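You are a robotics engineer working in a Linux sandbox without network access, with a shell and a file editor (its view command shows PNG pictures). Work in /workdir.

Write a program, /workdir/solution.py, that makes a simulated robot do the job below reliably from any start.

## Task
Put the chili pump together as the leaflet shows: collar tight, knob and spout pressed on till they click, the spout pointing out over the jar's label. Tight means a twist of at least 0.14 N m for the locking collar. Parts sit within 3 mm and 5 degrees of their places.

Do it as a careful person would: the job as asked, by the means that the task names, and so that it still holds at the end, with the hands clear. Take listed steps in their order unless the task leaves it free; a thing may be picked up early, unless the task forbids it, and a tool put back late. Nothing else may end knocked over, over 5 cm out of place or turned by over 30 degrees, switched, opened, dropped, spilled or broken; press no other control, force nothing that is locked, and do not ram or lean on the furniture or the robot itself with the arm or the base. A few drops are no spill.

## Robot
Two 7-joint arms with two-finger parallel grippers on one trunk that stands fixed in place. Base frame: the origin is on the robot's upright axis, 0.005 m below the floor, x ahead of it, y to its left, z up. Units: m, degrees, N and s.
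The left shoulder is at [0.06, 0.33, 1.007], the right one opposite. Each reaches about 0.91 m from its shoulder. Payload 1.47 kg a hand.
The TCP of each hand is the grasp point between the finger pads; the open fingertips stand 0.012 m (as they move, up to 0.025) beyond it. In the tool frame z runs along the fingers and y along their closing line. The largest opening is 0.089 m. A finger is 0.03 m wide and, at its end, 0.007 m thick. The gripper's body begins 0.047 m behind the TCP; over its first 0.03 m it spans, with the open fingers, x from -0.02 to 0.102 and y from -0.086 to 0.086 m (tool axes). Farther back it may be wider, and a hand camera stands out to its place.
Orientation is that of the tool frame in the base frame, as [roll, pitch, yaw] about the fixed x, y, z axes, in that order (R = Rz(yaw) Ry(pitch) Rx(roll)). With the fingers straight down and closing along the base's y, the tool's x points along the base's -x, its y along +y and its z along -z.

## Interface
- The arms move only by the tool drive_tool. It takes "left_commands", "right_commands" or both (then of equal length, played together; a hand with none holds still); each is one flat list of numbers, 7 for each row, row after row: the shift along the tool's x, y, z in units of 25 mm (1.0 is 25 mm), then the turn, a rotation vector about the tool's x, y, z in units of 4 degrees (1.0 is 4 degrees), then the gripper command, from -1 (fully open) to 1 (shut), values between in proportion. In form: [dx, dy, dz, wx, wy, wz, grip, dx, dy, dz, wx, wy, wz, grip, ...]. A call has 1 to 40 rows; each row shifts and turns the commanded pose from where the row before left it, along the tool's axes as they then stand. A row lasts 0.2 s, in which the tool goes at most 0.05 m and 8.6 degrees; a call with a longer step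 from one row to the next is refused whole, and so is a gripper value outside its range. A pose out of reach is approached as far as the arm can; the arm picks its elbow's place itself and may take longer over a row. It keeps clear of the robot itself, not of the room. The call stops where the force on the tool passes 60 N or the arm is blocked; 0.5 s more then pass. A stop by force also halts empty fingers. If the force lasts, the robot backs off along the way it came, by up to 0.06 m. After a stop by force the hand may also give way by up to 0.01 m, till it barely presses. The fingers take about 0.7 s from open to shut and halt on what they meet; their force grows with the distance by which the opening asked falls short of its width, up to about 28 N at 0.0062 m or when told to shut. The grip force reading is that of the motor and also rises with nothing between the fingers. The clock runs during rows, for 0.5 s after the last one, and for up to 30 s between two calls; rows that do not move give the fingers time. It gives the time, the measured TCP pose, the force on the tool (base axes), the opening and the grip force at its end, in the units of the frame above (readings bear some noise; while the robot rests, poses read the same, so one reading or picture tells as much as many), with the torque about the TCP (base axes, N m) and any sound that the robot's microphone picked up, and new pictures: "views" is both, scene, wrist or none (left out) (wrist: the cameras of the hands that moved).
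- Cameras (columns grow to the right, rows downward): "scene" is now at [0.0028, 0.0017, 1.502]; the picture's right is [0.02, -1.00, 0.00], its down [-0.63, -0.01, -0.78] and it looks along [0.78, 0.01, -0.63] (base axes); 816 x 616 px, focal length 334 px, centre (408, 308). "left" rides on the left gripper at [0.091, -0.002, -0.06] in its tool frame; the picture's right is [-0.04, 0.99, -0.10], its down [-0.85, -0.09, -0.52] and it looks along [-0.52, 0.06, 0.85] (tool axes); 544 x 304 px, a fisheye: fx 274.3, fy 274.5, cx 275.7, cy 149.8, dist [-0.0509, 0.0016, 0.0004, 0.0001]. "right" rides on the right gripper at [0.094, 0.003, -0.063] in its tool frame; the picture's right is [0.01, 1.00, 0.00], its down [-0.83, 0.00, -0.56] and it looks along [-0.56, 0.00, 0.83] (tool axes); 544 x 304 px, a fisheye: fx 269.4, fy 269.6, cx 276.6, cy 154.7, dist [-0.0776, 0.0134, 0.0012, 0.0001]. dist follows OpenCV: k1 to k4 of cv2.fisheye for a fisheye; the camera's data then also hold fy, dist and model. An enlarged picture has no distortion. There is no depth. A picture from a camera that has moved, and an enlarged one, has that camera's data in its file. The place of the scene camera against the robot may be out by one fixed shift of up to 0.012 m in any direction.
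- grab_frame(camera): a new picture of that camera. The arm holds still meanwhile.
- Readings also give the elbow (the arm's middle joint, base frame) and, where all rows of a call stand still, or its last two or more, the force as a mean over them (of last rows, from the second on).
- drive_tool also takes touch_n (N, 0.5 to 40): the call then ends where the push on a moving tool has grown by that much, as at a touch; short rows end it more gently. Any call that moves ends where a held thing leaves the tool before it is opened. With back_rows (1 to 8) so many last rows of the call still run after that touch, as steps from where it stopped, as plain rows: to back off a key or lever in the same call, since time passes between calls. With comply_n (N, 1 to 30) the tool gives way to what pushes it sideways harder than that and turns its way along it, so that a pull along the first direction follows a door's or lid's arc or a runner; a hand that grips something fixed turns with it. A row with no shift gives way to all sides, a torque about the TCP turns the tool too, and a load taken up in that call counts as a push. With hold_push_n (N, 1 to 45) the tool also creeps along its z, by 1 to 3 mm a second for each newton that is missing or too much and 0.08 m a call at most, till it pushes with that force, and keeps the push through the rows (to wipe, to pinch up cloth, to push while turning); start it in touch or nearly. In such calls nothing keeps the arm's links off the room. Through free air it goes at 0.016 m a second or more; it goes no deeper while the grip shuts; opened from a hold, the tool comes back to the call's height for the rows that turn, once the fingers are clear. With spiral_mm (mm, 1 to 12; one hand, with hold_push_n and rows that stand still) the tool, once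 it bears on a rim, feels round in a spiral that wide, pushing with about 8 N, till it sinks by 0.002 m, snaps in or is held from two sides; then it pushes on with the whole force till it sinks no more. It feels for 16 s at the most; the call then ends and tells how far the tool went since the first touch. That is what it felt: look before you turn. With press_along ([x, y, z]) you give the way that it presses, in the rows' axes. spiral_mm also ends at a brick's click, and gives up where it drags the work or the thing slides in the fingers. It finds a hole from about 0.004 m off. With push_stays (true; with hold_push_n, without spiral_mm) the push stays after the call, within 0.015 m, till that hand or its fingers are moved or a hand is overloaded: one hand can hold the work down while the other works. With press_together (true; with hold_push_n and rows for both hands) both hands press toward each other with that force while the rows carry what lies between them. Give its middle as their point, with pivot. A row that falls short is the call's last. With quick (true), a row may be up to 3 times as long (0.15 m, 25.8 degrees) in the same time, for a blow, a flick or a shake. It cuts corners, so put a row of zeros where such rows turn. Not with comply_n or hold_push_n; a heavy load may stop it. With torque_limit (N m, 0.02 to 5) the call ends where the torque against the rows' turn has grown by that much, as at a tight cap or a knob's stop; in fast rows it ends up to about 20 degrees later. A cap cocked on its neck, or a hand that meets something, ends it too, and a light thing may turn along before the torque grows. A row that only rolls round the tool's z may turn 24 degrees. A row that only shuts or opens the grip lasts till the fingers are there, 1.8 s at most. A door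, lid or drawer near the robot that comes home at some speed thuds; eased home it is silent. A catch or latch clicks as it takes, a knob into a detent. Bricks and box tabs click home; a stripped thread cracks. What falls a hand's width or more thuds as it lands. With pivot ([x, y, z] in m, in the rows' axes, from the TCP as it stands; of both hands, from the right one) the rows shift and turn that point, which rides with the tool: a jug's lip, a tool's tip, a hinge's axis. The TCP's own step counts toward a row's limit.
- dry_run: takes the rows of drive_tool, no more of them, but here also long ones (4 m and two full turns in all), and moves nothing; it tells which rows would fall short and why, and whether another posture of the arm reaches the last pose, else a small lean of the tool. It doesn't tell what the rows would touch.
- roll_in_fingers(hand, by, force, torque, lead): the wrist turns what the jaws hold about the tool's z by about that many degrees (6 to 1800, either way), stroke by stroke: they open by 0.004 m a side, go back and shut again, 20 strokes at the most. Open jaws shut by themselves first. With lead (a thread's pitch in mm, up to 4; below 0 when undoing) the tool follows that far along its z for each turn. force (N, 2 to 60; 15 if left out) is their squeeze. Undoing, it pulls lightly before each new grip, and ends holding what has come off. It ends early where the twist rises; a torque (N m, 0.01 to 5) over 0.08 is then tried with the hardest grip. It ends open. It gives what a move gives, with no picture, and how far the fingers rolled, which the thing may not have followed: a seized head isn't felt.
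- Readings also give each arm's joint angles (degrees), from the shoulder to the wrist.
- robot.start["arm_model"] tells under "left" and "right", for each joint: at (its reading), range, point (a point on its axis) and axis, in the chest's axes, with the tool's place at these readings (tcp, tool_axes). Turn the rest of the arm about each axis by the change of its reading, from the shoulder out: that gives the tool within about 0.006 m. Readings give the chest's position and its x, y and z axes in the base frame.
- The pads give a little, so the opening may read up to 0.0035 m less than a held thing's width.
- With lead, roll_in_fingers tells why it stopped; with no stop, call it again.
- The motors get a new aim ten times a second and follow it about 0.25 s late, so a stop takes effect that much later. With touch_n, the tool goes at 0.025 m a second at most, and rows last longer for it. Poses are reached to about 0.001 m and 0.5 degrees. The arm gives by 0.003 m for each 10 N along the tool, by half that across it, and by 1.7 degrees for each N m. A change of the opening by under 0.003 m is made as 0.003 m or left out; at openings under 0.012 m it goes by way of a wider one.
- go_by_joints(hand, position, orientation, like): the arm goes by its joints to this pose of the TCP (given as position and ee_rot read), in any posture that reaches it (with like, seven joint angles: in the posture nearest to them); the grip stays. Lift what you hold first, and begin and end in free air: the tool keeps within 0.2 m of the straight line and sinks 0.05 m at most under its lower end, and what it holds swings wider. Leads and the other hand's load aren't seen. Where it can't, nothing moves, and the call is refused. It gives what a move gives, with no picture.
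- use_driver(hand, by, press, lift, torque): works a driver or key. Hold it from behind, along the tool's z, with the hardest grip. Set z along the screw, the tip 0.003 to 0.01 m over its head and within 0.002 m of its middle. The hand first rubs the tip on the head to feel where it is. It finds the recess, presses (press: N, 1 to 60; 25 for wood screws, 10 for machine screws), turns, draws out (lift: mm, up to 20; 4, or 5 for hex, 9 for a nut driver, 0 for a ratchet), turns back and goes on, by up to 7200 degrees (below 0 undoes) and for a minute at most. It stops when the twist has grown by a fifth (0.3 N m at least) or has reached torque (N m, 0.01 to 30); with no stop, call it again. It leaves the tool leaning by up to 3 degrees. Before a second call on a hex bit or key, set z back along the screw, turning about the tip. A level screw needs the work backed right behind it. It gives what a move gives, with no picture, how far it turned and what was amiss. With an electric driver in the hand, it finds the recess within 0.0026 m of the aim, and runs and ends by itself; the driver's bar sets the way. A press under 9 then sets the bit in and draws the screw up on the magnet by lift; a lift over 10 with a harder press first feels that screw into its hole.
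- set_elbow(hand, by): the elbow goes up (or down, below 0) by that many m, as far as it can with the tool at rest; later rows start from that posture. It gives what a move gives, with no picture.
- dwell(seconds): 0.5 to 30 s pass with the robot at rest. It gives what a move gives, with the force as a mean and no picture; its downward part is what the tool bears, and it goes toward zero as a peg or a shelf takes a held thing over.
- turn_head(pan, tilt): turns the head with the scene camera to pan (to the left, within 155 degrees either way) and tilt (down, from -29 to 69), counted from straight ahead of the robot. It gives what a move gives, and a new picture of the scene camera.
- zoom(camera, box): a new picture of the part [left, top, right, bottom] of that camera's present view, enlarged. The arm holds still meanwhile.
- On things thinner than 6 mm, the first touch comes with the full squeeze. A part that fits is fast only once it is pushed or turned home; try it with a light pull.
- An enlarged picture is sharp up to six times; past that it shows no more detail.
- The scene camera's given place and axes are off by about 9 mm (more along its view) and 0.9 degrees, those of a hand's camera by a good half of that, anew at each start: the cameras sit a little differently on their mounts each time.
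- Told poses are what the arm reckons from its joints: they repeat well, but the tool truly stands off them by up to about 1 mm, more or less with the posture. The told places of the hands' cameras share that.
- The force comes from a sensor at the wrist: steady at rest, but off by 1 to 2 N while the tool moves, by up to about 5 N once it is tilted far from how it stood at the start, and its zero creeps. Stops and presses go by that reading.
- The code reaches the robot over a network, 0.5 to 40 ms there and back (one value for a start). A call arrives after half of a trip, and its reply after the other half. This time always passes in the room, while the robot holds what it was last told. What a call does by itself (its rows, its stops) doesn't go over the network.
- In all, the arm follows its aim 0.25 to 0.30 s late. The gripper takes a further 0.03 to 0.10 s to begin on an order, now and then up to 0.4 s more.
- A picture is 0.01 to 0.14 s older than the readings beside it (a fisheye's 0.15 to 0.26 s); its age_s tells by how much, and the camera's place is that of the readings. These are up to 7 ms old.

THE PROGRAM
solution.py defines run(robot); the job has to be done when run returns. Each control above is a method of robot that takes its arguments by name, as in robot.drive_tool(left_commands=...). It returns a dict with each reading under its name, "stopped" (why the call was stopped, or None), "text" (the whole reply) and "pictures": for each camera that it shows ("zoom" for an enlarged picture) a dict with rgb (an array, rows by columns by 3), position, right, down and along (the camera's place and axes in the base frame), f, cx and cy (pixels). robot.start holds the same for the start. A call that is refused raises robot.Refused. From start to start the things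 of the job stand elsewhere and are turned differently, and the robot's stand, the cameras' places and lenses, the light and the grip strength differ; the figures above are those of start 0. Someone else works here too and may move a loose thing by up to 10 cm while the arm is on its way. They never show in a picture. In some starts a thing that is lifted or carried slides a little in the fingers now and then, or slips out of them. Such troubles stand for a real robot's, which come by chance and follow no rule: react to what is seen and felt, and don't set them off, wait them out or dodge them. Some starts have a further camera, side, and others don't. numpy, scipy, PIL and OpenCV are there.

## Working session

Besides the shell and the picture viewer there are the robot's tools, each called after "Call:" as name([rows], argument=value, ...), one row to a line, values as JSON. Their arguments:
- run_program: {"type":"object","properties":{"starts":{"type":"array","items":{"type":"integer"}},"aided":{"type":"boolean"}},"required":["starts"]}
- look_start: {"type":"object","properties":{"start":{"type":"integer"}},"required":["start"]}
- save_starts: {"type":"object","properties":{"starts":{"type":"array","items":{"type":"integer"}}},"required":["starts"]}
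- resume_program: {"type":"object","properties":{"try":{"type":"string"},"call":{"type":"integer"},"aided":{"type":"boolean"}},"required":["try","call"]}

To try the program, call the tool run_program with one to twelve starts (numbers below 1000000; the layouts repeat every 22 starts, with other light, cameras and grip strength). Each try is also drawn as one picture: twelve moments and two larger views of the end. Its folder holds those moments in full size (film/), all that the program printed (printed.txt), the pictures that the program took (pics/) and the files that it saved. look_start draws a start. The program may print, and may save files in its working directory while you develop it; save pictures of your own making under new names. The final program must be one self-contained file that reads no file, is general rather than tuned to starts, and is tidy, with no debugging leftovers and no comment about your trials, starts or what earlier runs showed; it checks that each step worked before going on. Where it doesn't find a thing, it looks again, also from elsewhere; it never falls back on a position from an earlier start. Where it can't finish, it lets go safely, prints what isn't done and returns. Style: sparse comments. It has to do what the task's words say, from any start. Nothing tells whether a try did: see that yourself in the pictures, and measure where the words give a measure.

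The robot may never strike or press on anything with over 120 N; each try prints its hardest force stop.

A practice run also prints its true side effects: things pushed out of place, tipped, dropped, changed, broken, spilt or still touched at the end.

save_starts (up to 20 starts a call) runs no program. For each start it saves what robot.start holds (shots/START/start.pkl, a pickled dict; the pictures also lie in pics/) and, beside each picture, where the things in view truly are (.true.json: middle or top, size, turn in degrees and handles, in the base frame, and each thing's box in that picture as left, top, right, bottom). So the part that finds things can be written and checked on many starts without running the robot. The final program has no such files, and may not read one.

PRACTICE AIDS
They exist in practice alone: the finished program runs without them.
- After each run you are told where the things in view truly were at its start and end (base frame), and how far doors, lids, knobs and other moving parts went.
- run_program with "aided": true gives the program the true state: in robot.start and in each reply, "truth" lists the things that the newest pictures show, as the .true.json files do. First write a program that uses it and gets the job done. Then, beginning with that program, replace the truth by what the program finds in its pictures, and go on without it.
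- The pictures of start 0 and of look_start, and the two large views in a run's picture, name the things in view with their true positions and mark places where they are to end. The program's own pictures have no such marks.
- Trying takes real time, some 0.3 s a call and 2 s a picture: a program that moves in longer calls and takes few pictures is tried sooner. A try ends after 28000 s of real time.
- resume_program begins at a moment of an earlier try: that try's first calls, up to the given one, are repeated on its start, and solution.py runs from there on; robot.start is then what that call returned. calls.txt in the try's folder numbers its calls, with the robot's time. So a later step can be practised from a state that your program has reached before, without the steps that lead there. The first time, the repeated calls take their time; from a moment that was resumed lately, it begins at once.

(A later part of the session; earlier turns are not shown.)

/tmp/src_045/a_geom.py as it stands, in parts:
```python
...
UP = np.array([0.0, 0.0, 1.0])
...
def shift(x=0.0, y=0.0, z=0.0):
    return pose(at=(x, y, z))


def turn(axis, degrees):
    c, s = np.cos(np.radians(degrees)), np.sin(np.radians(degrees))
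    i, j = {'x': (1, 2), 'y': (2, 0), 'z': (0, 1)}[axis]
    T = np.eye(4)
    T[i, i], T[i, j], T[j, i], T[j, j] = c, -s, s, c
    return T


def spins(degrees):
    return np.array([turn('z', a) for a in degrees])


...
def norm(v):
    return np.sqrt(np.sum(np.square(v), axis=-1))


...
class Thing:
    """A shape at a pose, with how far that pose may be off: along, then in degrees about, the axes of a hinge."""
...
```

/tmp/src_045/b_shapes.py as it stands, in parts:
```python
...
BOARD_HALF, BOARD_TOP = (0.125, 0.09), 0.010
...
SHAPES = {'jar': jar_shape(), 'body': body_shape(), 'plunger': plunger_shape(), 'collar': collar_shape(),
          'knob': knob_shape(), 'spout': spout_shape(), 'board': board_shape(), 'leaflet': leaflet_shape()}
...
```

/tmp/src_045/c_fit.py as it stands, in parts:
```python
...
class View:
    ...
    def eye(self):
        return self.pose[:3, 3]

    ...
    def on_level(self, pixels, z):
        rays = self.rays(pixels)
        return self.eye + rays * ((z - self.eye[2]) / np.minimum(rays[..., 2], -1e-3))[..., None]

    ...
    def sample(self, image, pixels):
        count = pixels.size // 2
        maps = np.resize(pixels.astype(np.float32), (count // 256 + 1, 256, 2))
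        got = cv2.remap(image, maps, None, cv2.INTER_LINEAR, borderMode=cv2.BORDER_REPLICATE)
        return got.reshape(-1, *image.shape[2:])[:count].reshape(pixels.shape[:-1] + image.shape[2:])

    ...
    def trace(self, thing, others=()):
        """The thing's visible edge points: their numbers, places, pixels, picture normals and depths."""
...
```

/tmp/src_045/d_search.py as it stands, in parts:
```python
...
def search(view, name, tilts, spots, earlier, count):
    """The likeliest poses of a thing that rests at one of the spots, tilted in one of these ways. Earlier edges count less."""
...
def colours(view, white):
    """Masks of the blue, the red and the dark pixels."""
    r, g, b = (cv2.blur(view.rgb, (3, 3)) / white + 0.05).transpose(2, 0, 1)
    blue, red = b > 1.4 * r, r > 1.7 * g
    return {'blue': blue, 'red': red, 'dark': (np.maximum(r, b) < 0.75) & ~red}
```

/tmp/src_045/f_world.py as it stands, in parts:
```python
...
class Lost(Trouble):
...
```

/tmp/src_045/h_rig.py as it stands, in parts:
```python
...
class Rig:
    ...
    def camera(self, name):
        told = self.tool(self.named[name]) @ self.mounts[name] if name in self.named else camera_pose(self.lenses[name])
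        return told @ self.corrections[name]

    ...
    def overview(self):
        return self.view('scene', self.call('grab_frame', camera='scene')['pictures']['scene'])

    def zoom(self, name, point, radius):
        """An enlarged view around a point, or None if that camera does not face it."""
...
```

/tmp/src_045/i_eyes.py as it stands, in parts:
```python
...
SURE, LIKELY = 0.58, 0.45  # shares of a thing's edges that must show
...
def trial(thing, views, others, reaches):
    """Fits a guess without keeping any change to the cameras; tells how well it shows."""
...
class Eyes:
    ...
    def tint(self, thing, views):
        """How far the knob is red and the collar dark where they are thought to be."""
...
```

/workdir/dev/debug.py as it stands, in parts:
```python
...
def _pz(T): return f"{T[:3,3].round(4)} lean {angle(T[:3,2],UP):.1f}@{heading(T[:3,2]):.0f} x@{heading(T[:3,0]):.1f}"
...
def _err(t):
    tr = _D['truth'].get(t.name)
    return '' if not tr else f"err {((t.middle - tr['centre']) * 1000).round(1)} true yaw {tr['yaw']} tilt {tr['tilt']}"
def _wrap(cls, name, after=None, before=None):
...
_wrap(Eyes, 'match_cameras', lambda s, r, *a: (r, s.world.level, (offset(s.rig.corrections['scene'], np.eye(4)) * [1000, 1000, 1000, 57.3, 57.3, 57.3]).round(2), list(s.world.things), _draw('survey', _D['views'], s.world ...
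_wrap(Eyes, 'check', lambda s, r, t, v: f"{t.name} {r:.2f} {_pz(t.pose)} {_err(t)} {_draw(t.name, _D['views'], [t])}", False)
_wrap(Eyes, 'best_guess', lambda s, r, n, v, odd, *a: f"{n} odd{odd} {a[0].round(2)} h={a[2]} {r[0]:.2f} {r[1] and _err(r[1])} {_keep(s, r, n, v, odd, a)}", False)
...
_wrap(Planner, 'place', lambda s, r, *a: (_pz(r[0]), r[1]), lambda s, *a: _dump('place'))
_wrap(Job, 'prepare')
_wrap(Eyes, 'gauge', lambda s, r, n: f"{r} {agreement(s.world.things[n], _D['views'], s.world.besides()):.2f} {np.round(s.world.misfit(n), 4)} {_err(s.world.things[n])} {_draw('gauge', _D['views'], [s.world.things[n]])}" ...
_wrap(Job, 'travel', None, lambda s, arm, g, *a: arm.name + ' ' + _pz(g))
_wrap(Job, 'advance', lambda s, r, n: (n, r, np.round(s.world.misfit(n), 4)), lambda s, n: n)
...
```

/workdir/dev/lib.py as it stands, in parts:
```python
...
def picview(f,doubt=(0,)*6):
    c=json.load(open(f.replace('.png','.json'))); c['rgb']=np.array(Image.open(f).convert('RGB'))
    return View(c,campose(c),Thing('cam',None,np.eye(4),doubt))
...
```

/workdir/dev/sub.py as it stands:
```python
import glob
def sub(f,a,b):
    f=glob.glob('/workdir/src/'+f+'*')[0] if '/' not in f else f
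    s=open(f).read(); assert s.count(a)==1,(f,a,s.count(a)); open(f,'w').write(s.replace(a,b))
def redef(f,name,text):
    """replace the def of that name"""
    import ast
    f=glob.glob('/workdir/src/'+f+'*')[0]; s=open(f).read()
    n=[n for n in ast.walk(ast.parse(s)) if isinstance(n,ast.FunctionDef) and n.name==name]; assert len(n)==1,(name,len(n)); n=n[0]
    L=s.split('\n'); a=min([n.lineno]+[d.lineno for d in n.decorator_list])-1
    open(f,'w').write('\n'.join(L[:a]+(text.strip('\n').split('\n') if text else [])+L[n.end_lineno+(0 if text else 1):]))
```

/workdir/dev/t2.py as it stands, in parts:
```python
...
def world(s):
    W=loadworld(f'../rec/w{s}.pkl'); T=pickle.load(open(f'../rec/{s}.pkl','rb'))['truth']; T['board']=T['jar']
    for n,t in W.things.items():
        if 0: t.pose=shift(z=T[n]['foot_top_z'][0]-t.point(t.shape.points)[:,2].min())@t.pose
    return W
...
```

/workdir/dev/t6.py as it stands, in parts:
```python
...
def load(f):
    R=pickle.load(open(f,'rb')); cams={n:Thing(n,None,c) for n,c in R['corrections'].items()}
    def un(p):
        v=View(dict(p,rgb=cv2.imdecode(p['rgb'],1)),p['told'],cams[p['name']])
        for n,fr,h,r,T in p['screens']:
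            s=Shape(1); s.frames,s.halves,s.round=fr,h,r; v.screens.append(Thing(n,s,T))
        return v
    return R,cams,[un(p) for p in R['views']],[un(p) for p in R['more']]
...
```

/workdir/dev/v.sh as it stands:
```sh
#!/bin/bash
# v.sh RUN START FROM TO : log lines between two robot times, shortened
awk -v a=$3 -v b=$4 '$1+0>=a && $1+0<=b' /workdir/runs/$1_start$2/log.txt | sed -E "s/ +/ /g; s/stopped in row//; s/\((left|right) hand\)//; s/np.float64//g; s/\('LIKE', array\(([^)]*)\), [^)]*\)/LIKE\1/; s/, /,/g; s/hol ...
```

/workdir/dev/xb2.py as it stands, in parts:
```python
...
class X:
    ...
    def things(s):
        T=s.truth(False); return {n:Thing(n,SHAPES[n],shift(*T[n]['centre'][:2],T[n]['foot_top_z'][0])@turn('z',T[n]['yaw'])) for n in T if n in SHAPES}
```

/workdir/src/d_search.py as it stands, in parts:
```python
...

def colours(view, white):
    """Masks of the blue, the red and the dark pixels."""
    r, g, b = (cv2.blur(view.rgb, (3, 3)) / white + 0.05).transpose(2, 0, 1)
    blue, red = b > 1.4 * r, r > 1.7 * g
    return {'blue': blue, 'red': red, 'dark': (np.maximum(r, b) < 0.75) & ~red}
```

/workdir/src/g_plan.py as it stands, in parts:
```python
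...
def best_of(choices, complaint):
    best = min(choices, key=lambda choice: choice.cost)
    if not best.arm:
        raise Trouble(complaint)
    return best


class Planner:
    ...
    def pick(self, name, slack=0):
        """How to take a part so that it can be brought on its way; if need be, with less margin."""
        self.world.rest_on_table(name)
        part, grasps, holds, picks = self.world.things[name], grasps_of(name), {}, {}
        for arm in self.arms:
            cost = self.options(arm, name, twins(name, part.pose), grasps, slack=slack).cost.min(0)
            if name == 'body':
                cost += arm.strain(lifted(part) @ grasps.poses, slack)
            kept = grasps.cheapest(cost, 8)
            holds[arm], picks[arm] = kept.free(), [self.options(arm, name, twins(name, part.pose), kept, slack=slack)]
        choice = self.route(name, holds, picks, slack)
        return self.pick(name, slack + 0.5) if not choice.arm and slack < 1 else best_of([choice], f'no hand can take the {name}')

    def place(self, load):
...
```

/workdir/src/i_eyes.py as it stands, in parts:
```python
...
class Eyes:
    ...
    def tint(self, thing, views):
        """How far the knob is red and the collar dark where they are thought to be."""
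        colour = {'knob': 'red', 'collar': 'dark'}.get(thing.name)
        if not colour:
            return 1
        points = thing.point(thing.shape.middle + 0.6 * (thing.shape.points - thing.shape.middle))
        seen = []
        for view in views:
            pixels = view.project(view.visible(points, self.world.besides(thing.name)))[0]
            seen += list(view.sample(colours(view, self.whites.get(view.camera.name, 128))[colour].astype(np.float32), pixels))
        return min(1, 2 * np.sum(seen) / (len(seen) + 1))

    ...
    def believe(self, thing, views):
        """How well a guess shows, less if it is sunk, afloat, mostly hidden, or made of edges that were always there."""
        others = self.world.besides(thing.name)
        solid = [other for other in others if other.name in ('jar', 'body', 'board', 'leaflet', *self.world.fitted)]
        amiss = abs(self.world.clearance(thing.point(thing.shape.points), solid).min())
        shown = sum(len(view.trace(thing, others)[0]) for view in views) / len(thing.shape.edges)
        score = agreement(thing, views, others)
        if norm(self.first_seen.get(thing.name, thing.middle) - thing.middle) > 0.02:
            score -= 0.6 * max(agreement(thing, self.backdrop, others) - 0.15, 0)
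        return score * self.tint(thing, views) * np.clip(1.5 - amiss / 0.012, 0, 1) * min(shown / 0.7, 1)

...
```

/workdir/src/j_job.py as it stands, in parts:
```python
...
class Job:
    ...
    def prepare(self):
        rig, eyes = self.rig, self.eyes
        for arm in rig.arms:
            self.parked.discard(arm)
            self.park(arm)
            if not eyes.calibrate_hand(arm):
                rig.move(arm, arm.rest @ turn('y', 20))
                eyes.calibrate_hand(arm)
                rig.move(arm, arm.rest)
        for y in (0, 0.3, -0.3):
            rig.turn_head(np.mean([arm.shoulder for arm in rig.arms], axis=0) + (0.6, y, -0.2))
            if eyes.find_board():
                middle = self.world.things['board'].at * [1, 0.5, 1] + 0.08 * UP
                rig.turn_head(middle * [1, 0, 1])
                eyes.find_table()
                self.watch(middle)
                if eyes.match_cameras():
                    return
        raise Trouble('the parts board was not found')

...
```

Call:
save_starts(starts=[1000,1001,1002,1003,1004,1005,1006,1007,1008,1009,1010,1011,1012,1013,1014,1015,1016,1017,1018,1019])

```text
shots/1000: start.pkl, pics/000_scene.true.json, pics/000_right.true.json, pics/000_left.true.json
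shots/1001: start.pkl, pics/000_scene.true.json, pics/000_right.true.json, pics/000_left.true.json
shots/1002: start.pkl, pics/000_scene.true.json, pics/000_right.true.json, pics/000_left.true.json
shots/1003: start.pkl, pics/000_scene.true.json, pics/000_right.true.json, pics/000_left.true.json
shots/1004: start.pkl, pics/000_scene.true.json, pics/000_right.true.json, pics/000_left.true.json
shots/1005: start.pkl, pics/000_scene.true.json, pics/000_right.true.json, pics/000_left.true.json
shots/1006: start.pkl, pics/000_scene.true.json, pics/000_right.true.json, pics/000_left.true.json
shots/1007: start.pkl, pics/000_scene.true.json, pics/000_right.true.json, pics/000_left.true.json
shots/1008: start.pkl, pics/000_scene.true.json, pics/000_right.true.json, pics/000_left.true.json
shots/1009: start.pkl, pics/000_scene.true.json, pics/000_right.true.json, pics/000_left.true.json
shots/1010: start.pkl, pics/000_scene.true.json, pics/000_right.true.json, pics/000_left.true.json
shots/1011: start.pkl, pics/000_scene.true.json, pics/000_right.true.json, pics/000_left.true.json
shots/1012: start.pkl, pics/000_scene.true.json, pics/000_right.true.json, pics/000_left.true.json
shots/1013: start.pkl, pics/000_scene.true.json, pics/000_right.true.json, pics/000_left.true.json
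shots/1014: start.pkl, pics/000_scene.true.json, pics/000_right.true.json, pics/000_left.true.json
shots/1015: start.pkl, pics/000_scene.true.json, pics/000_right.true.json, pics/000_left.true.json
shots/1016: start.pkl, pics/000_scene.true.json, pics/000_right.true.json, pics/000_left.true.json
shots/1017: start.pkl, pics/000_scene.true.json, pics/000_right.true.json, pics/000_left.true.json
shots/1018: start.pkl, pics/000_scene.true.json, pics/000_right.true.json, pics/000_left.true.json
shots/1019: start.pkl, pics/000_scene.true.json, pics/000_right.true.json, pics/000_left.true.json
```

Call:
save_starts(starts=[1020,1021,1022,1023,1024,1025,1026,1027,1028,1029,1030,1031,1032,1033,1034,1035,1036,1037,1038,1039])

```text
shots/1020: start.pkl, pics/000_scene.true.json, pics/000_right.true.json, pics/000_left.true.json
shots/1021: start.pkl, pics/000_scene.true.json, pics/000_right.true.json, pics/000_left.true.json
shots/1022: start.pkl, pics/000_scene.true.json, pics/000_right.true.json, pics/000_left.true.json
shots/1023: start.pkl, pics/000_scene.true.json, pics/000_right.true.json, pics/000_left.true.json
shots/1024: start.pkl, pics/000_scene.true.json, pics/000_right.true.json, pics/000_left.true.json
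shots/1025: start.pkl, pics/000_scene.true.json, pics/000_right.true.json, pics/000_left.true.json
shots/1026: start.pkl, pics/000_scene.true.json, pics/000_right.true.json, pics/000_left.true.json
shots/1027: start.pkl, pics/000_scene.true.json, pics/000_right.true.json, pics/000_left.true.json
shots/1028: start.pkl, pics/000_scene.true.json, pics/000_right.true.json, pics/000_left.true.json
shots/1029: start.pkl, pics/000_scene.true.json, pics/000_right.true.json, pics/000_left.true.json
shots/1030: start.pkl, pics/000_scene.true.json, pics/000_right.true.json, pics/000_left.true.json
shots/1031: start.pkl, pics/000_scene.true.json, pics/000_right.true.json, pics/000_left.true.json
shots/1032: start.pkl, pics/000_scene.true.json, pics/000_right.true.json, pics/000_left.true.json
shots/1033: start.pkl, pics/000_scene.true.json, pics/000_right.true.json, pics/000_left.true.json
shots/1034: start.pkl, pics/000_scene.true.json, pics/000_right.true.json, pics/000_left.true.json
shots/1035: start.pkl, pics/000_scene.true.json, pics/000_right.true.json, pics/000_left.true.json
shots/1036: start.pkl, pics/000_scene.true.json, pics/000_right.true.json, pics/000_left.true.json
shots/1037: start.pkl, pics/000_scene.true.json, pics/000_right.true.json, pics/000_left.true.json
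shots/1038: start.pkl, pics/000_scene.true.json, pics/000_right.true.json, pics/000_left.true.json
shots/1039: start.pkl, pics/000_scene.true.json, pics/000_right.true.json, pics/000_left.true.json
```

Call:
save_starts(starts=[1040,1041,1042,1043,1044,1045,1046,1047,1048,1049,1050,1051,1052,1053,1054,1055,1056,1057,1058,1059])

```text
shots/1040: start.pkl, pics/000_scene.true.json, pics/000_right.true.json, pics/000_left.true.json
shots/1041: start.pkl, pics/000_scene.true.json, pics/000_right.true.json, pics/000_left.true.json
shots/1042: start.pkl, pics/000_scene.true.json, pics/000_right.true.json, pics/000_left.true.json
shots/1043: start.pkl, pics/000_scene.true.json, pics/000_right.true.json, pics/000_left.true.json
shots/1044: start.pkl, pics/000_scene.true.json, pics/000_right.true.json, pics/000_left.true.json
shots/1045: start.pkl, pics/000_scene.true.json, pics/000_right.true.json, pics/000_left.true.json
shots/1046: start.pkl, pics/000_scene.true.json, pics/000_right.true.json, pics/000_left.true.json
shots/1047: start.pkl, pics/000_scene.true.json, pics/000_right.true.json, pics/000_left.true.json
shots/1048: start.pkl, pics/000_scene.true.json, pics/000_right.true.json, pics/000_left.true.json
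shots/1049: start.pkl, pics/000_scene.true.json, pics/000_right.true.json, pics/000_left.true.json
shots/1050: start.pkl, pics/000_scene.true.json, pics/000_right.true.json, pics/000_left.true.json
shots/1051: start.pkl, pics/000_scene.true.json, pics/000_right.true.json, pics/000_left.true.json
shots/1052: start.pkl, pics/000_scene.true.json, pics/000_right.true.json, pics/000_left.true.json
shots/1053: start.pkl, pics/000_scene.true.json, pics/000_right.true.json, pics/000_left.true.json
shots/1054: start.pkl, pics/000_scene.true.json, pics/000_right.true.json, pics/000_left.true.json
shots/1055: start.pkl, pics/000_scene.true.json, pics/000_right.true.json, pics/000_left.true.json
shots/1056: start.pkl, pics/000_scene.true.json, pics/000_right.true.json, pics/000_left.true.json
shots/1057: start.pkl, pics/000_scene.true.json, pics/000_right.true.json, pics/000_left.true.json
shots/1058: start.pkl, pics/000_scene.true.json, pics/000_right.true.json, pics/000_left.true.json
shots/1059: start.pkl, pics/000_scene.true.json, pics/000_right.true.json, pics/000_left.true.json
```

Call:
save_starts(starts=[1060,1061,1062,1063,1064,1065,1066,1067,1068,1069,1070,1071,1072,1073,1074,1075,1076,1077,1078,1079])

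```text
shots/1060: start.pkl, pics/000_scene.true.json, pics/000_right.true.json, pics/000_left.true.json
shots/1061: start.pkl, pics/000_scene.true.json, pics/000_right.true.json, pics/000_left.true.json
shots/1062: start.pkl, pics/000_scene.true.json, pics/000_right.true.json, pics/000_left.true.json
shots/1063: start.pkl, pics/000_scene.true.json, pics/000_right.true.json, pics/000_left.true.json
shots/1064: start.pkl, pics/000_scene.true.json, pics/000_right.true.json, pics/000_left.true.json
shots/1065: start.pkl, pics/000_scene.true.json, pics/000_right.true.json, pics/000_left.true.json
shots/1066: start.pkl, pics/000_scene.true.json, pics/000_right.true.json, pics/000_left.true.json
shots/1067: start.pkl, pics/000_scene.true.json, pics/000_right.true.json, pics/000_left.true.json
shots/1068: start.pkl, pics/000_scene.true.json, pics/000_right.true.json, pics/000_left.true.json
shots/1069: start.pkl, pics/000_scene.true.json, pics/000_right.true.json, pics/000_left.true.json
shots/1070: start.pkl, pics/000_scene.true.json, pics/000_right.true.json, pics/000_left.true.json
shots/1071: start.pkl, pics/000_scene.true.json, pics/000_right.true.json, pics/000_left.true.json
shots/1072: start.pkl, pics/000_scene.true.json, pics/000_right.true.json, pics/000_left.true.json
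shots/1073: start.pkl, pics/000_scene.true.json, pics/000_right.true.json, pics/000_left.true.json
shots/1074: start.pkl, pics/000_scene.true.json, pics/000_right.true.json, pics/000_left.true.json
shots/1075: start.pkl, pics/000_scene.true.json, pics/000_right.true.json, pics/000_left.true.json
shots/1076: start.pkl, pics/000_scene.true.json, pics/000_right.true.json, pics/000_left.true.json
shots/1077: start.pkl, pics/000_scene.true.json, pics/000_right.true.json, pics/000_left.true.json
shots/1078: start.pkl, pics/000_scene.true.json, pics/000_right.true.json, pics/000_left.true.json
shots/1079: start.pkl, pics/000_scene.true.json, pics/000_right.true.json, pics/000_left.true.json
```

Call:
save_starts(starts=[1080,1081,1082,1083,1084,1085,1086,1087,1088,1089,1090,1091,1092,1093,1094,1095,1096,1097,1098,1099])

```text
shots/1080: start.pkl, pics/000_scene.true.json, pics/000_right.true.json, pics/000_left.true.json
shots/1081: start.pkl, pics/000_scene.true.json, pics/000_right.true.json, pics/000_left.true.json
shots/1082: start.pkl, pics/000_scene.true.json, pics/000_right.true.json, pics/000_left.true.json
shots/1083: start.pkl, pics/000_scene.true.json, pics/000_right.true.json, pics/000_left.true.json
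shots/1084: start.pkl, pics/000_scene.true.json, pics/000_right.true.json, pics/000_left.true.json
shots/1085: start.pkl, pics/000_scene.true.json, pics/000_right.true.json, pics/000_left.true.json
shots/1086: start.pkl, pics/000_scene.true.json, pics/000_right.true.json, pics/000_left.true.json
shots/1087: start.pkl, pics/000_scene.true.json, pics/000_right.true.json, pics/000_left.true.json
shots/1088: start.pkl, pics/000_scene.true.json, pics/000_right.true.json, pics/000_left.true.json
shots/1089: start.pkl, pics/000_scene.true.json, pics/000_right.true.json, pics/000_left.true.json
shots/1090: start.pkl, pics/000_scene.true.json, pics/000_right.true.json, pics/000_left.true.json
shots/1091: start.pkl, pics/000_scene.true.json, pics/000_right.true.json, pics/000_left.true.json
shots/1092: start.pkl, pics/000_scene.true.json, pics/000_right.true.json, pics/000_left.true.json
shots/1093: start.pkl, pics/000_scene.true.json, pics/000_right.true.json, pics/000_left.true.json
shots/1094: start.pkl, pics/000_scene.true.json, pics/000_right.true.json, pics/000_left.true.json
shots/1095: start.pkl, pics/000_scene.true.json, pics/000_right.true.json, pics/000_left.true.json
shots/1096: start.pkl, pics/000_scene.true.json, pics/000_right.true.json, pics/000_left.true.json
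shots/1097: start.pkl, pics/000_scene.true.json, pics/000_right.true.json, pics/000_left.true.json
shots/1098: start.pkl, pics/000_scene.true.json, pics/000_right.true.json, pics/000_left.true.json
shots/1099: start.pkl, pics/000_scene.true.json, pics/000_right.true.json, pics/000_left.true.json
```

Call:
save_starts(starts=[1100,1101,1102,1103,1104,1105,1106,1107,1108,1109,1110,1111,1112,1113,1114,1115,1116,1117,142,150])

```text
shots/1100: start.pkl, pics/000_scene.true.json, pics/000_right.true.json, pics/000_left.true.json
shots/1101: start.pkl, pics/000_scene.true.json, pics/000_right.true.json, pics/000_left.true.json
shots/1102: start.pkl, pics/000_scene.true.json, pics/000_right.true.json, pics/000_left.true.json
shots/1103: start.pkl, pics/000_scene.true.json, pics/000_right.true.json, pics/000_left.true.json
shots/1104: start.pkl, pics/000_scene.true.json, pics/000_right.true.json, pics/000_left.true.json
shots/1105: start.pkl, pics/000_scene.true.json, pics/000_right.true.json, pics/000_left.true.json
shots/1106: start.pkl, pics/000_scene.true.json, pics/000_right.true.json, pics/000_left.true.json
shots/1107: start.pkl, pics/000_scene.true.json, pics/000_right.true.json, pics/000_left.true.json
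shots/1108: start.pkl, pics/000_scene.true.json, pics/000_right.true.json, pics/000_left.true.json
shots/1109: start.pkl, pics/000_scene.true.json, pics/000_right.true.json, pics/000_left.true.json
shots/1110: start.pkl, pics/000_scene.true.json, pics/000_right.true.json, pics/000_left.true.json
shots/1111: start.pkl, pics/000_scene.true.json, pics/000_right.true.json, pics/000_left.true.json
shots/1112: start.pkl, pics/000_scene.true.json, pics/000_right.true.json, pics/000_left.true.json
shots/1113: start.pkl, pics/000_scene.true.json, pics/000_right.true.json, pics/000_left.true.json
shots/1114: start.pkl, pics/000_scene.true.json, pics/000_right.true.json, pics/000_left.true.json
shots/1115: start.pkl, pics/000_scene.true.json, pics/000_right.true.json, pics/000_left.true.json
shots/1116: start.pkl, pics/000_scene.true.json, pics/000_right.true.json, pics/000_left.true.json
shots/1117: start.pkl, pics/000_scene.true.json, pics/000_right.true.json, pics/000_left.true.json
shots/142: start.pkl, pics/000_scene.true.json, pics/000_right.true.json, pics/000_left.true.json
shots/150: start.pkl, pics/000_scene.true.json, pics/000_right.true.json, pics/000_left.true.json
```

```bash
cd /workdir; python - <<'EOF'
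import json; t=json.load(open('shots/1000/pics/000_scene.true.json')); print([x['name'] for x in t['things']]); print(t['things'][0])
from PIL import Image
W=Image.new('RGB',(12*160,10*100))
for i,s in enumerate([*range(1000,1118),142,150]):
    W.paste(Image.open(f'shots/{s}/pics/000_scene.png').crop((168,110,648,410)).resize((160,100),Image.LANCZOS),(i%12*160,i//12*100))
W.save('view/a.png')
EOF
```

```text
['pump jar', 'pump body', 'pump plunger', 'locking collar', 'plunger knob', 'pump spout']
{'name': 'pump jar', 'centre': [0.692, 0.164, 0.807], 'size': [0.1, 0.14, 0.125], 'yaw': 66.0, 'tilt': 0, 'foot_top_z': [0.744, 0.869], 'box': [308, 273, 368, 344]}
```

View /workdir/view/a.png

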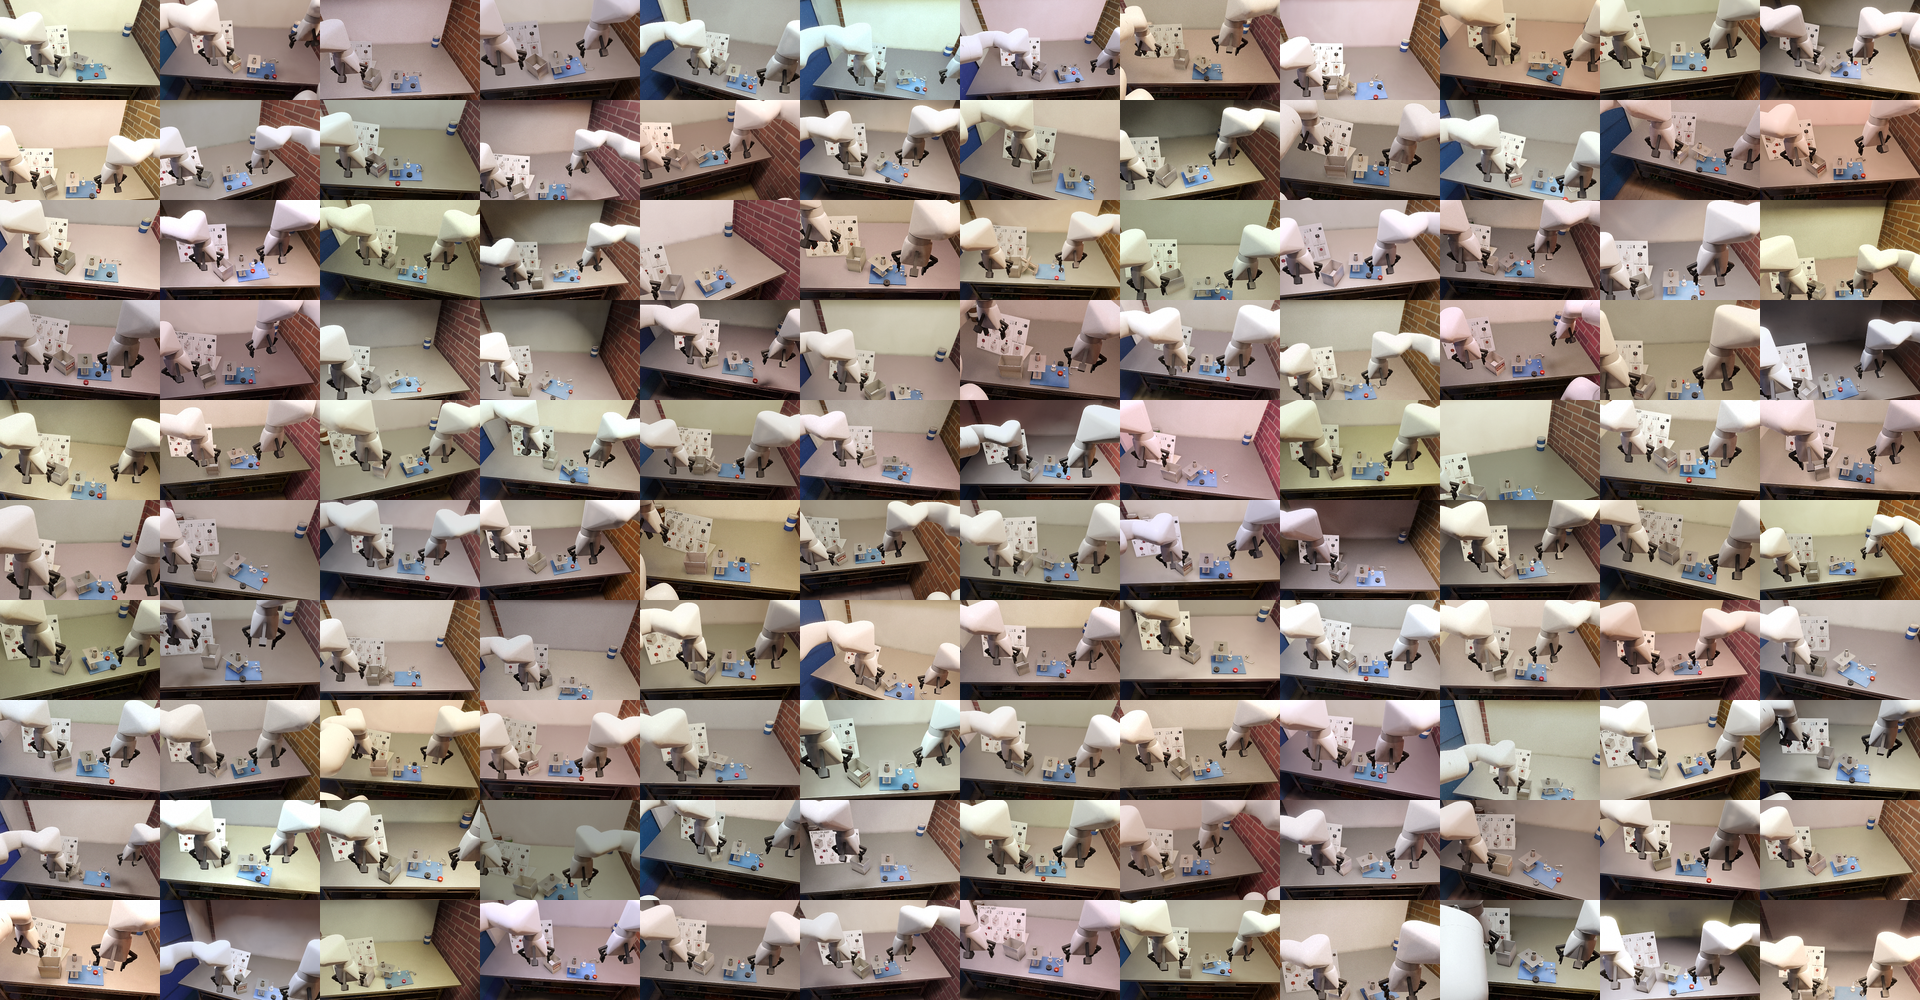

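```bash
cd /workdir/dev; cat > light.py <<'EOF'
from t2 import *
# board blobs on overview pictures of all runs + start pictures
def boardof(s):
    f=f'../rec/w{s%22}.pkl'
    return pickle.load(open(f,'rb'))['things']['board'][:3,3] if os.path.exists(f) else np.array([.688,-.195,.745])
def files():
    out={}
    for d in sorted(glob.glob('../runs/0[2-9][0-9]_start*')):
        f=sorted(glob.glob(d+'/pics/*_scene.png'))
        if len(f)>2 and 25<int(f[2].split('/')[-1][:3])<45: out[int(d.split('start')[-1])]=f[2]
    for s in range(1000,1118): out.setdefault(s,f'../shots/{s}/pics/000_scene.png')
    return out
if __name__=='__main__':
  for s,f in files().items():
    view=picview(f); b=boardof(s); width,height=view.size; row=[]
    white=np.median(view.rgb[height//4:height//2,width//3:2*width//3].reshape(-1,3),axis=0)
    r,g,bl=(cv2.blur(view.rgb,(3,3))/white+.05).transpose(2,0,1)
    for th in (1.1,1.2,1.3,1.4,1.6):
        blue=cv2.morphologyEx((bl>th*r).astype(np.uint8),cv2.MORPH_OPEN,np.ones((3,3))); _,labels,stats,_=cv2.connectedComponentsWithStats(blue); o='      -        '
        for rank,label in enumerate(1+np.argsort(-stats[1:,4])[:12]):
            flat=view.on_level(np.argwhere(labels==label)[:,::-1],view.eye[2]-1)-view.eye
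            centre,sides,yaw=cv2.minAreaRect(flat[:,:2].astype(np.float32)); toward=np.r_[centre,-1]*2*BOARD_HALF[0]/max(*sides,1e-6)
            if norm(view.eye+np.r_[centre,-1]*(view.eye[2]-b[2])-b)<.08: o=f'{rank} {min(sides)/max(sides):.2f} {(view.eye+toward-b)[2]-.01:+.3f}'; ok=.55<min(sides)/max(sides)<.9 and abs((view.eye+toward-b)[2]-.01)<.09; o+=' *'[not ok]+' '; break
        row.append(o)
    if '*' in row[3] or '-   ' in row[3]: print(s,'|'.join(row))
  print(len(files()))
EOF
python light.py; grep -n "BOARD_HALF =" ../src/*.py
```

```text
5 3 0.74 +0.018  |2 0.74 +0.005  |2 0.72 -0.002  |2 0.79 -0.095* |      -        
14 2 0.74 +0.013  |1 0.73 +0.002  |2 0.72 -0.011  |3 0.82 -0.400* |8 0.65 -17.721* 
142 1 0.74 +0.016  |1 0.74 -0.001  |1 0.72 -0.012  |2 0.45 -0.078* |      -        
146 4 0.96 +0.030* |2 0.76 +0.015  |2 0.75 +0.003  |1 0.91 -0.179* |      -        
150 2 0.78 +0.018  |1 0.74 -0.002  |1 0.83 -0.136* |      -        |      -        
1104 2 0.73 +0.040  |2 0.73 +0.019  |2 0.72 +0.007  |2 0.92 -0.243* |3 0.43 -0.461* 
1116 3 0.94 -0.262* |1 0.96 -0.290* |1 0.96 -0.305* |1 0.96 -0.324* |1 0.70 -0.372* 
199
```

```bash
cd /workdir/dev; sed -i 's/(1.1,1.2,1.3,1.4,1.6)/(1.1,1.15,1.4,1.25,1.6)/' light.py; python light.py; cat > light2.py <<'EOF'
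from light import *
import re
out={}
for d in sorted(glob.glob('../runs/0[3-9][0-9]_start*')):
    if not os.path.exists(d+'/log.txt'): continue
    s=int(d.split('start')[-1]); done=set()
    for l in open(d+'/log.txt'):
        m=re.search(r'check -> (collar|knob) (0\.\d+).* (d\d+) ',l)
        if not m or float(m[2])<.5 or (m[1],l.split()[0]) in done or sum(k[0]==m[1] for k in done)>2: continue
        done.add((m[1],l.split()[0])); im=cv2.imread(f'{d}/{m[3]}_{m[1]}.jpg')[...,::-1].astype(float)
        for a,b in ((0,816),(816,1360),(1360,1904)):
            p=im[:616 if a==0 else 544,a:b]
            if p.shape[1]<500: continue
            g=(p[...,1]-np.maximum(p[...,0],p[...,2])>70)
            if g.sum()<250: continue
            hull=np.zeros(p.shape[:2],np.uint8); pts=np.argwhere(g)[:,::-1]; c=pts.mean(0); cv2.fillConvexPoly(hull,cv2.convexHull((c+.6*(pts-c)).astype(np.int32)),1)
            ins=p[(hull>0)&~(cv2.dilate(g.astype(np.uint8),np.ones((5,5)))>0)]
            if len(ins)<50: continue
            lum=p.mean(-1); out.setdefault(m[1],[]).append((s,a,np.percentile(ins.mean(-1),50)/np.percentile(lum,75),np.percentile((ins[:,0]+8)/(ins[:,1]+8),50),int(d.split('/')[-1][:3]),int(m[3][1:])))
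c,k=np.array(out['collar']),np.array(out['knob'])
print(len(c),np.percentile(c[:,2],[5,50,95,99,100])); print(c[np.argsort(-c[:,2])[:8]])
print(len(k),np.percentile(k[:,3],[0,1,5,50,95])); print(k[np.argsort(k[:,3])[:10]])
EOF
python light2.py
```

```text
1068       -        |      -        |2 0.74 +0.028  |      -        |2 0.72 +0.011  
1116 3 0.94 -0.262* |2 0.95 -0.277* |1 0.96 -0.324* |1 0.95 -0.297* |1 0.70 -0.372* 
199
708 [0.1204 0.4872 0.6937 0.8499 0.9687]
[[ 114.      816.        0.9687    1.0473   43.       41.    ]
 [  18.     1360.        0.9159    1.1316   36.       35.    ]
 [   9.      816.        0.8987    1.0734   36.       37.    ]
 [  10.      816.        0.8934    1.1452   36.       27.    ]
 [ 146.      816.        0.8879    1.0452   46.       38.    ]
 [ 138.     1360.        0.8628    1.1149   45.       31.    ]
 [ 106.     1360.        0.8613    0.9929   38.       47.    ]
 [ 136.     1360.        0.8502    1.066    45.       30.    ]]
672 [1.1618 1.5035 1.6957 2.2173 3.1819]
[[ 149.     1360.        0.8476    1.1618   46.        8.    ]
 [ 112.      816.        0.2785    1.1698   43.       31.    ]
 [ 127.     1360.        0.921     1.2995   44.        9.    ]
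 [   5.      816.        0.6938    1.3276   32.       45.    ]
 [   5.      816.        0.6902    1.3436   33.       49.    ]
 [   5.      816.        0.6832    1.349    32.       47.    ]
 [  17.     1360.        0.7989    1.4274   37.        8.    ]
 [ 146.        0.        0.7313    1.5346   46.        9.    ]
 [ 142.      816.        0.4457    1.535    46.        9.    ]
 [ 146.        0.        0.7313    1.538    46.       60.    ]]
```

```bash
cd /workdir; cat > /tmp/e.py <<'EOF'
import sys; sys.path.insert(0,'/workdir/dev')
from sub import *
redef('d','colours','''def colours(view, white):
    """How many times bluer, redder and darker than the table each pixel is."""
    r, g, b = (cv2.blur(view.rgb, (3, 3)) / white + 0.05).transpose(2, 0, 1)
    return {'blue': b / r, 'red': r / g, 'dark': max(np.percentile(g, 75), 1) / g * (r < 1.5 * g)}
''')
redef('i','find_board','''    def blue_patches(self):
        """Where the board may lie. Its known size tells how far away it is."""
        view = self.rig.overview()
        width, height = view.size
        white = np.median(view.rgb[height // 4:height // 2, width // 3:2 * width // 3].reshape(-1, 3), axis=0)
        for least in (1.25, 1.4, 1.12, 1.6, 1, 1.9):
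            blue = cv2.morphologyEx(np.uint8(colours(view, white)['blue'] > least), cv2.MORPH_OPEN, np.ones((3, 3)))
            _, labels, stats, _ = cv2.connectedComponentsWithStats(blue)
            for label in 1 + np.argsort(-stats[1:, cv2.CC_STAT_AREA])[:8]:
                flat = view.on_level(np.argwhere(labels == label)[:, ::-1], view.eye[2] - 1) - view.eye
                centre, sides, yaw = cv2.minAreaRect(flat[:, :2].astype(np.float32))
                toward = np.r_[centre, -1] * 2 * BOARD_HALF[0] / max(*sides, 1e-6)
                if 0.55 * max(sides) < min(sides) < 0.9 * max(sides) and 0.6 < norm(toward) < 1.4:
                    yield shift(*view.eye + toward - BOARD_TOP * UP) @ turn('z', yaw + 90 * (sides[1] > sides[0]))

    def find_board(self):
        """The board also tells how high the table is."""
        best = (LIKELY, None)
        for T in self.blue_patches():
            views = [self.rig.zoom('scene', T[:3, 3], 0.2)]
            for spin in spins((0, 180)):
                board = Thing('board', SHAPES['board'], T @ spin, (0.03, 0.03, 0.03, 0.1, 0.1, 8))
                best = max(best, (trial(board, views, (), (0.015, 0.008, 0.004, 0.002, 0.001)), board), key=lambda guess: guess[0])
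        if best[1]:
            self.world.things['board'] = best[1]
        return bool(best[1])
''')
sub('i',"""            seen += list(view.sample(colours(view, self.whites.get(view.camera.name, 128))[colour].astype(np.float32), pixels))
        return min(1, 2 * np.sum(seen) / (len(seen) + 1))""","""            seen += list(view.sample(np.float32(colours(view, self.whites.get(view.camera.name, 128))[colour]), pixels) > 1.27)
        return min(1, 2 * np.sum(seen) / (len(seen) + 1))""")
sub('i',"shown = sum(len(view.trace(thing, others)[0]) for view in views) / len(thing.shape.edges)","shown = sum(min(len(view.trace(thing, others)[0]) / len(thing.shape.edges), 0.55) for view in views)")
sub('g',"""        return self.pick(name, slack + 0.5) if not choice.arm and slack < 1 else best_of([choice], f'no hand can take the {name}')
""","""        if not choice.arm and slack >= 1:
            raise Lost(f'no hand can take the {name}')
        return choice if choice.arm else self.pick(name, slack + 0.5)
""")
sub('/workdir/dev/debug.py',"_wrap(Job, 'prepare')","_wrap(Job, 'prepare')\n_wrap(Eyes, 'find_board', lambda s, r: (r, r and _pz(s.world.things['board'].pose)), False)\n_wrap(Eyes, 'read_label', lambda s, r: (r, _pz(s.world.things['jar'].pose)), False)")
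sub('/workdir/dev/debug.py','''f"{t.name} {r:.2f} {_pz(t.pose)} {_err(t)}''','''f"{t.name} {r:.2f} {_pz(t.pose)} tint {s.tint(t, v):.2f} {_err(t)}''')
EOF
python /tmp/e.py; grep -n "colours(" src/*.py; dev/v.sh 046 148 930 1010 200 | tail -32; grep "WALL 0.0[0-2]" runs/046_start14[016]/log.txt | sed -E "s/ +/ /g" | cut -c1-260 | head -12
```

```text
src/d_search.py:98:def colours(view, white):
src/i_eyes.py:72:            blue = cv2.morphologyEx(np.uint8(colours(view, white)['blue'] > least), cv2.MORPH_OPEN, np.ones((3, 3)))
src/i_eyes.py:154:            seen += list(view.sample(np.float32(colours(view, self.whites.get(view.camera.name, 128))[colour]), pixels) > 1.27)
 978.6 check -> body 0.80 [0.6574 0.123 0.7574] lean 0.0@-30 x@68.4 d084 0.1s
 978.6 check -> spout 0.78 [0.524 0.273 0.7553] lean 100.5@60 x@-126.4 d085 0.1s
 978.6 pick w085
 978.6 pick -> (left,(4.28),[0.5389 0.2975 0.7719] lean 119.5@-121 x@-118.7,[0.682 0.0901 0.8997] lean 140.0@68 x@-111.6) 0.1s
 980.1 . l 2 [0.5662,0.3403,0.8032] [175.0,-58.9,-116.4] F [0.8,-1.1,-0.5] M [0.04,0.1,-0.16] w 0.034
 980.1 travel left [0.566 0.3422 0.8014] lean 119.5@-121 x@-118.7
 981.3 . l 3 [0.5664,0.3421,0.8021] [177.7,-60.4,-118.3] F [0.7,-1.0,-0.4] M [0.04,0.1,-0.14] w 0.0344
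 981.3 check -> spout 0.80 [0.5239 0.2729 0.7547] lean 100.2@60 x@-131.5 d086 0.1s
 982.9 . l 4 [0.5545,0.3237,0.7888] [176.3,-60.2,-117.5] F [0.6,-0.9,-0.6] M [0.01,0.11,-0.12] w 0.0344
 986.1 . l 13 {touch_n: 5} [0.5403,0.2967,0.7707] [176.3,-60.2,-117.6] F [0.7,-1.1,-0.5] M [0.03,0.09,-0.15] w 0.034
 987.2 . l 2 [0.5403,0.2968,0.7706] [175.4,-60.5,-116.7] F [0.6,-1.0,-0.4] M [0.04,0.09,-0.15] w 0.0221
 989.0 . l 6 [0.5398,0.2968,0.8064] [175.4,-60.5,-116.7] F [0.7,-1.0,-1.1] M [0.02,0.11,-0.15] w 0.0221
 989.0 look_at_load -> 0.84 [0.5249 0.2728 0.7904] lean 98.4@60 x@-131.7 d087 0.1s
 989.0 place w087
 989.0 place -> ([0.6829 0.0914 0.9001] lean 142.1@70 x@-111.3,np.True_) 0.0s
 989.0 travel left [0.6829 0.0914 1.0201] lean 142.1@70 x@-111.3
 989.0 NOWAY w087
 989.0 TROUBLE in travel there is no clear way
 989.0 check -> body 0.82 [0.6576 0.1232 0.7576] lean 0.0@15 x@68.5 d088 0.1s
 989.0 place w088
 989.0 place -> ([0.6832 0.0917 0.9002] lean 142.1@70 x@-111.2,np.True_) 0.0s
 989.0 travel left [0.6832 0.0917 0.9292] lean 142.1@70 x@-111.2
 989.0 NOWAY w088
 989.0 TROUBLE in travel there is no clear way
 989.0 let_go 
 989.0 set_down 
 989.0 travel left [0.6266 0.2727 0.8035] lean 118.8@-101 x@-99.5
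1003.6 . l 11 [0.6262,0.2727,0.8031] [179.3,-60.9,-99.5] F [0.5,-1.1,-1.0] M [0.04,0.08,-0.08] w 0.0221
1003.6 look_at_load -> 0.77 [0.6212 0.2445 0.7875] lean 99.2@81 x@-96.5 d089 0.1s
1007.1 . l 18 {touch_n: 4} [0.6267,0.2727,0.7705] [179.2,-60.9,-100.1] F [0.8,-1.1,-0.5] M [0.05,0.08,-0.13] w 0.0221  14 : TOUCH
1008.2 . l 7 {touch_n: 4} [0.6271,0.2726,0.7705] [179.2,-60.9,-100.1] F [0.7,-0.9,0.0] M [0.04,0.08,-0.1] w 0.0221  3 : TOUCH
1009.3 . l 12 {touch_n: 4} [0.6264,0.2735,0.7707] [179.2,-60.9,-100.0] F [0.5,-0.9,-0.1] M [0.02,0.09,-0.1] w 0.0221  3 : TOUCH
runs/046_start140/log.txt: 1.1 . l 0 ('LIKE', array([-31., -19., 2., 110., 1., 88., 151.]), [-31.4, -18.9, 2.6, 110.3, 0.8, 88.5, 151.0]) [0.3911, 0.5077, 1.1232] [179.9, 0.1, -180.0] F [-0.3, 0.1, -0.1] M [-0.01, -0.04, 0.0] w 0.0888 WALL 0.023
runs/046_start141/log.txt: 25.3 . r 0 ('LIKE', array([ 111., -41., -85., 100., -41., 86., -149.]), [110.8, -40.5, -85.4, 99.7, -40.5, 85.7, -149.6]) [0.5639, -0.3156, 1.0178] [180.0, -0.1, -179.9] F [-0.4, -0.2, 0.3] M [0.02, -0.06, 0.0] w 0.0889 WALL 0.003
runs/046_start146/log.txt: 25.3 . r 0 ('LIKE', array([-35., -36., -3., 131., -2., 85., 143.]), [-36.1, -36.2, -2.4, 131.4, -1.4, 84.8, 142.2]) [0.2866, -0.5168, 1.0739] [180.0, 0.0, 179.9] F [-0.2, 0.0, 0.1] M [0.0, -0.04, 0.0] w 0.089 WALL 0.013
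```

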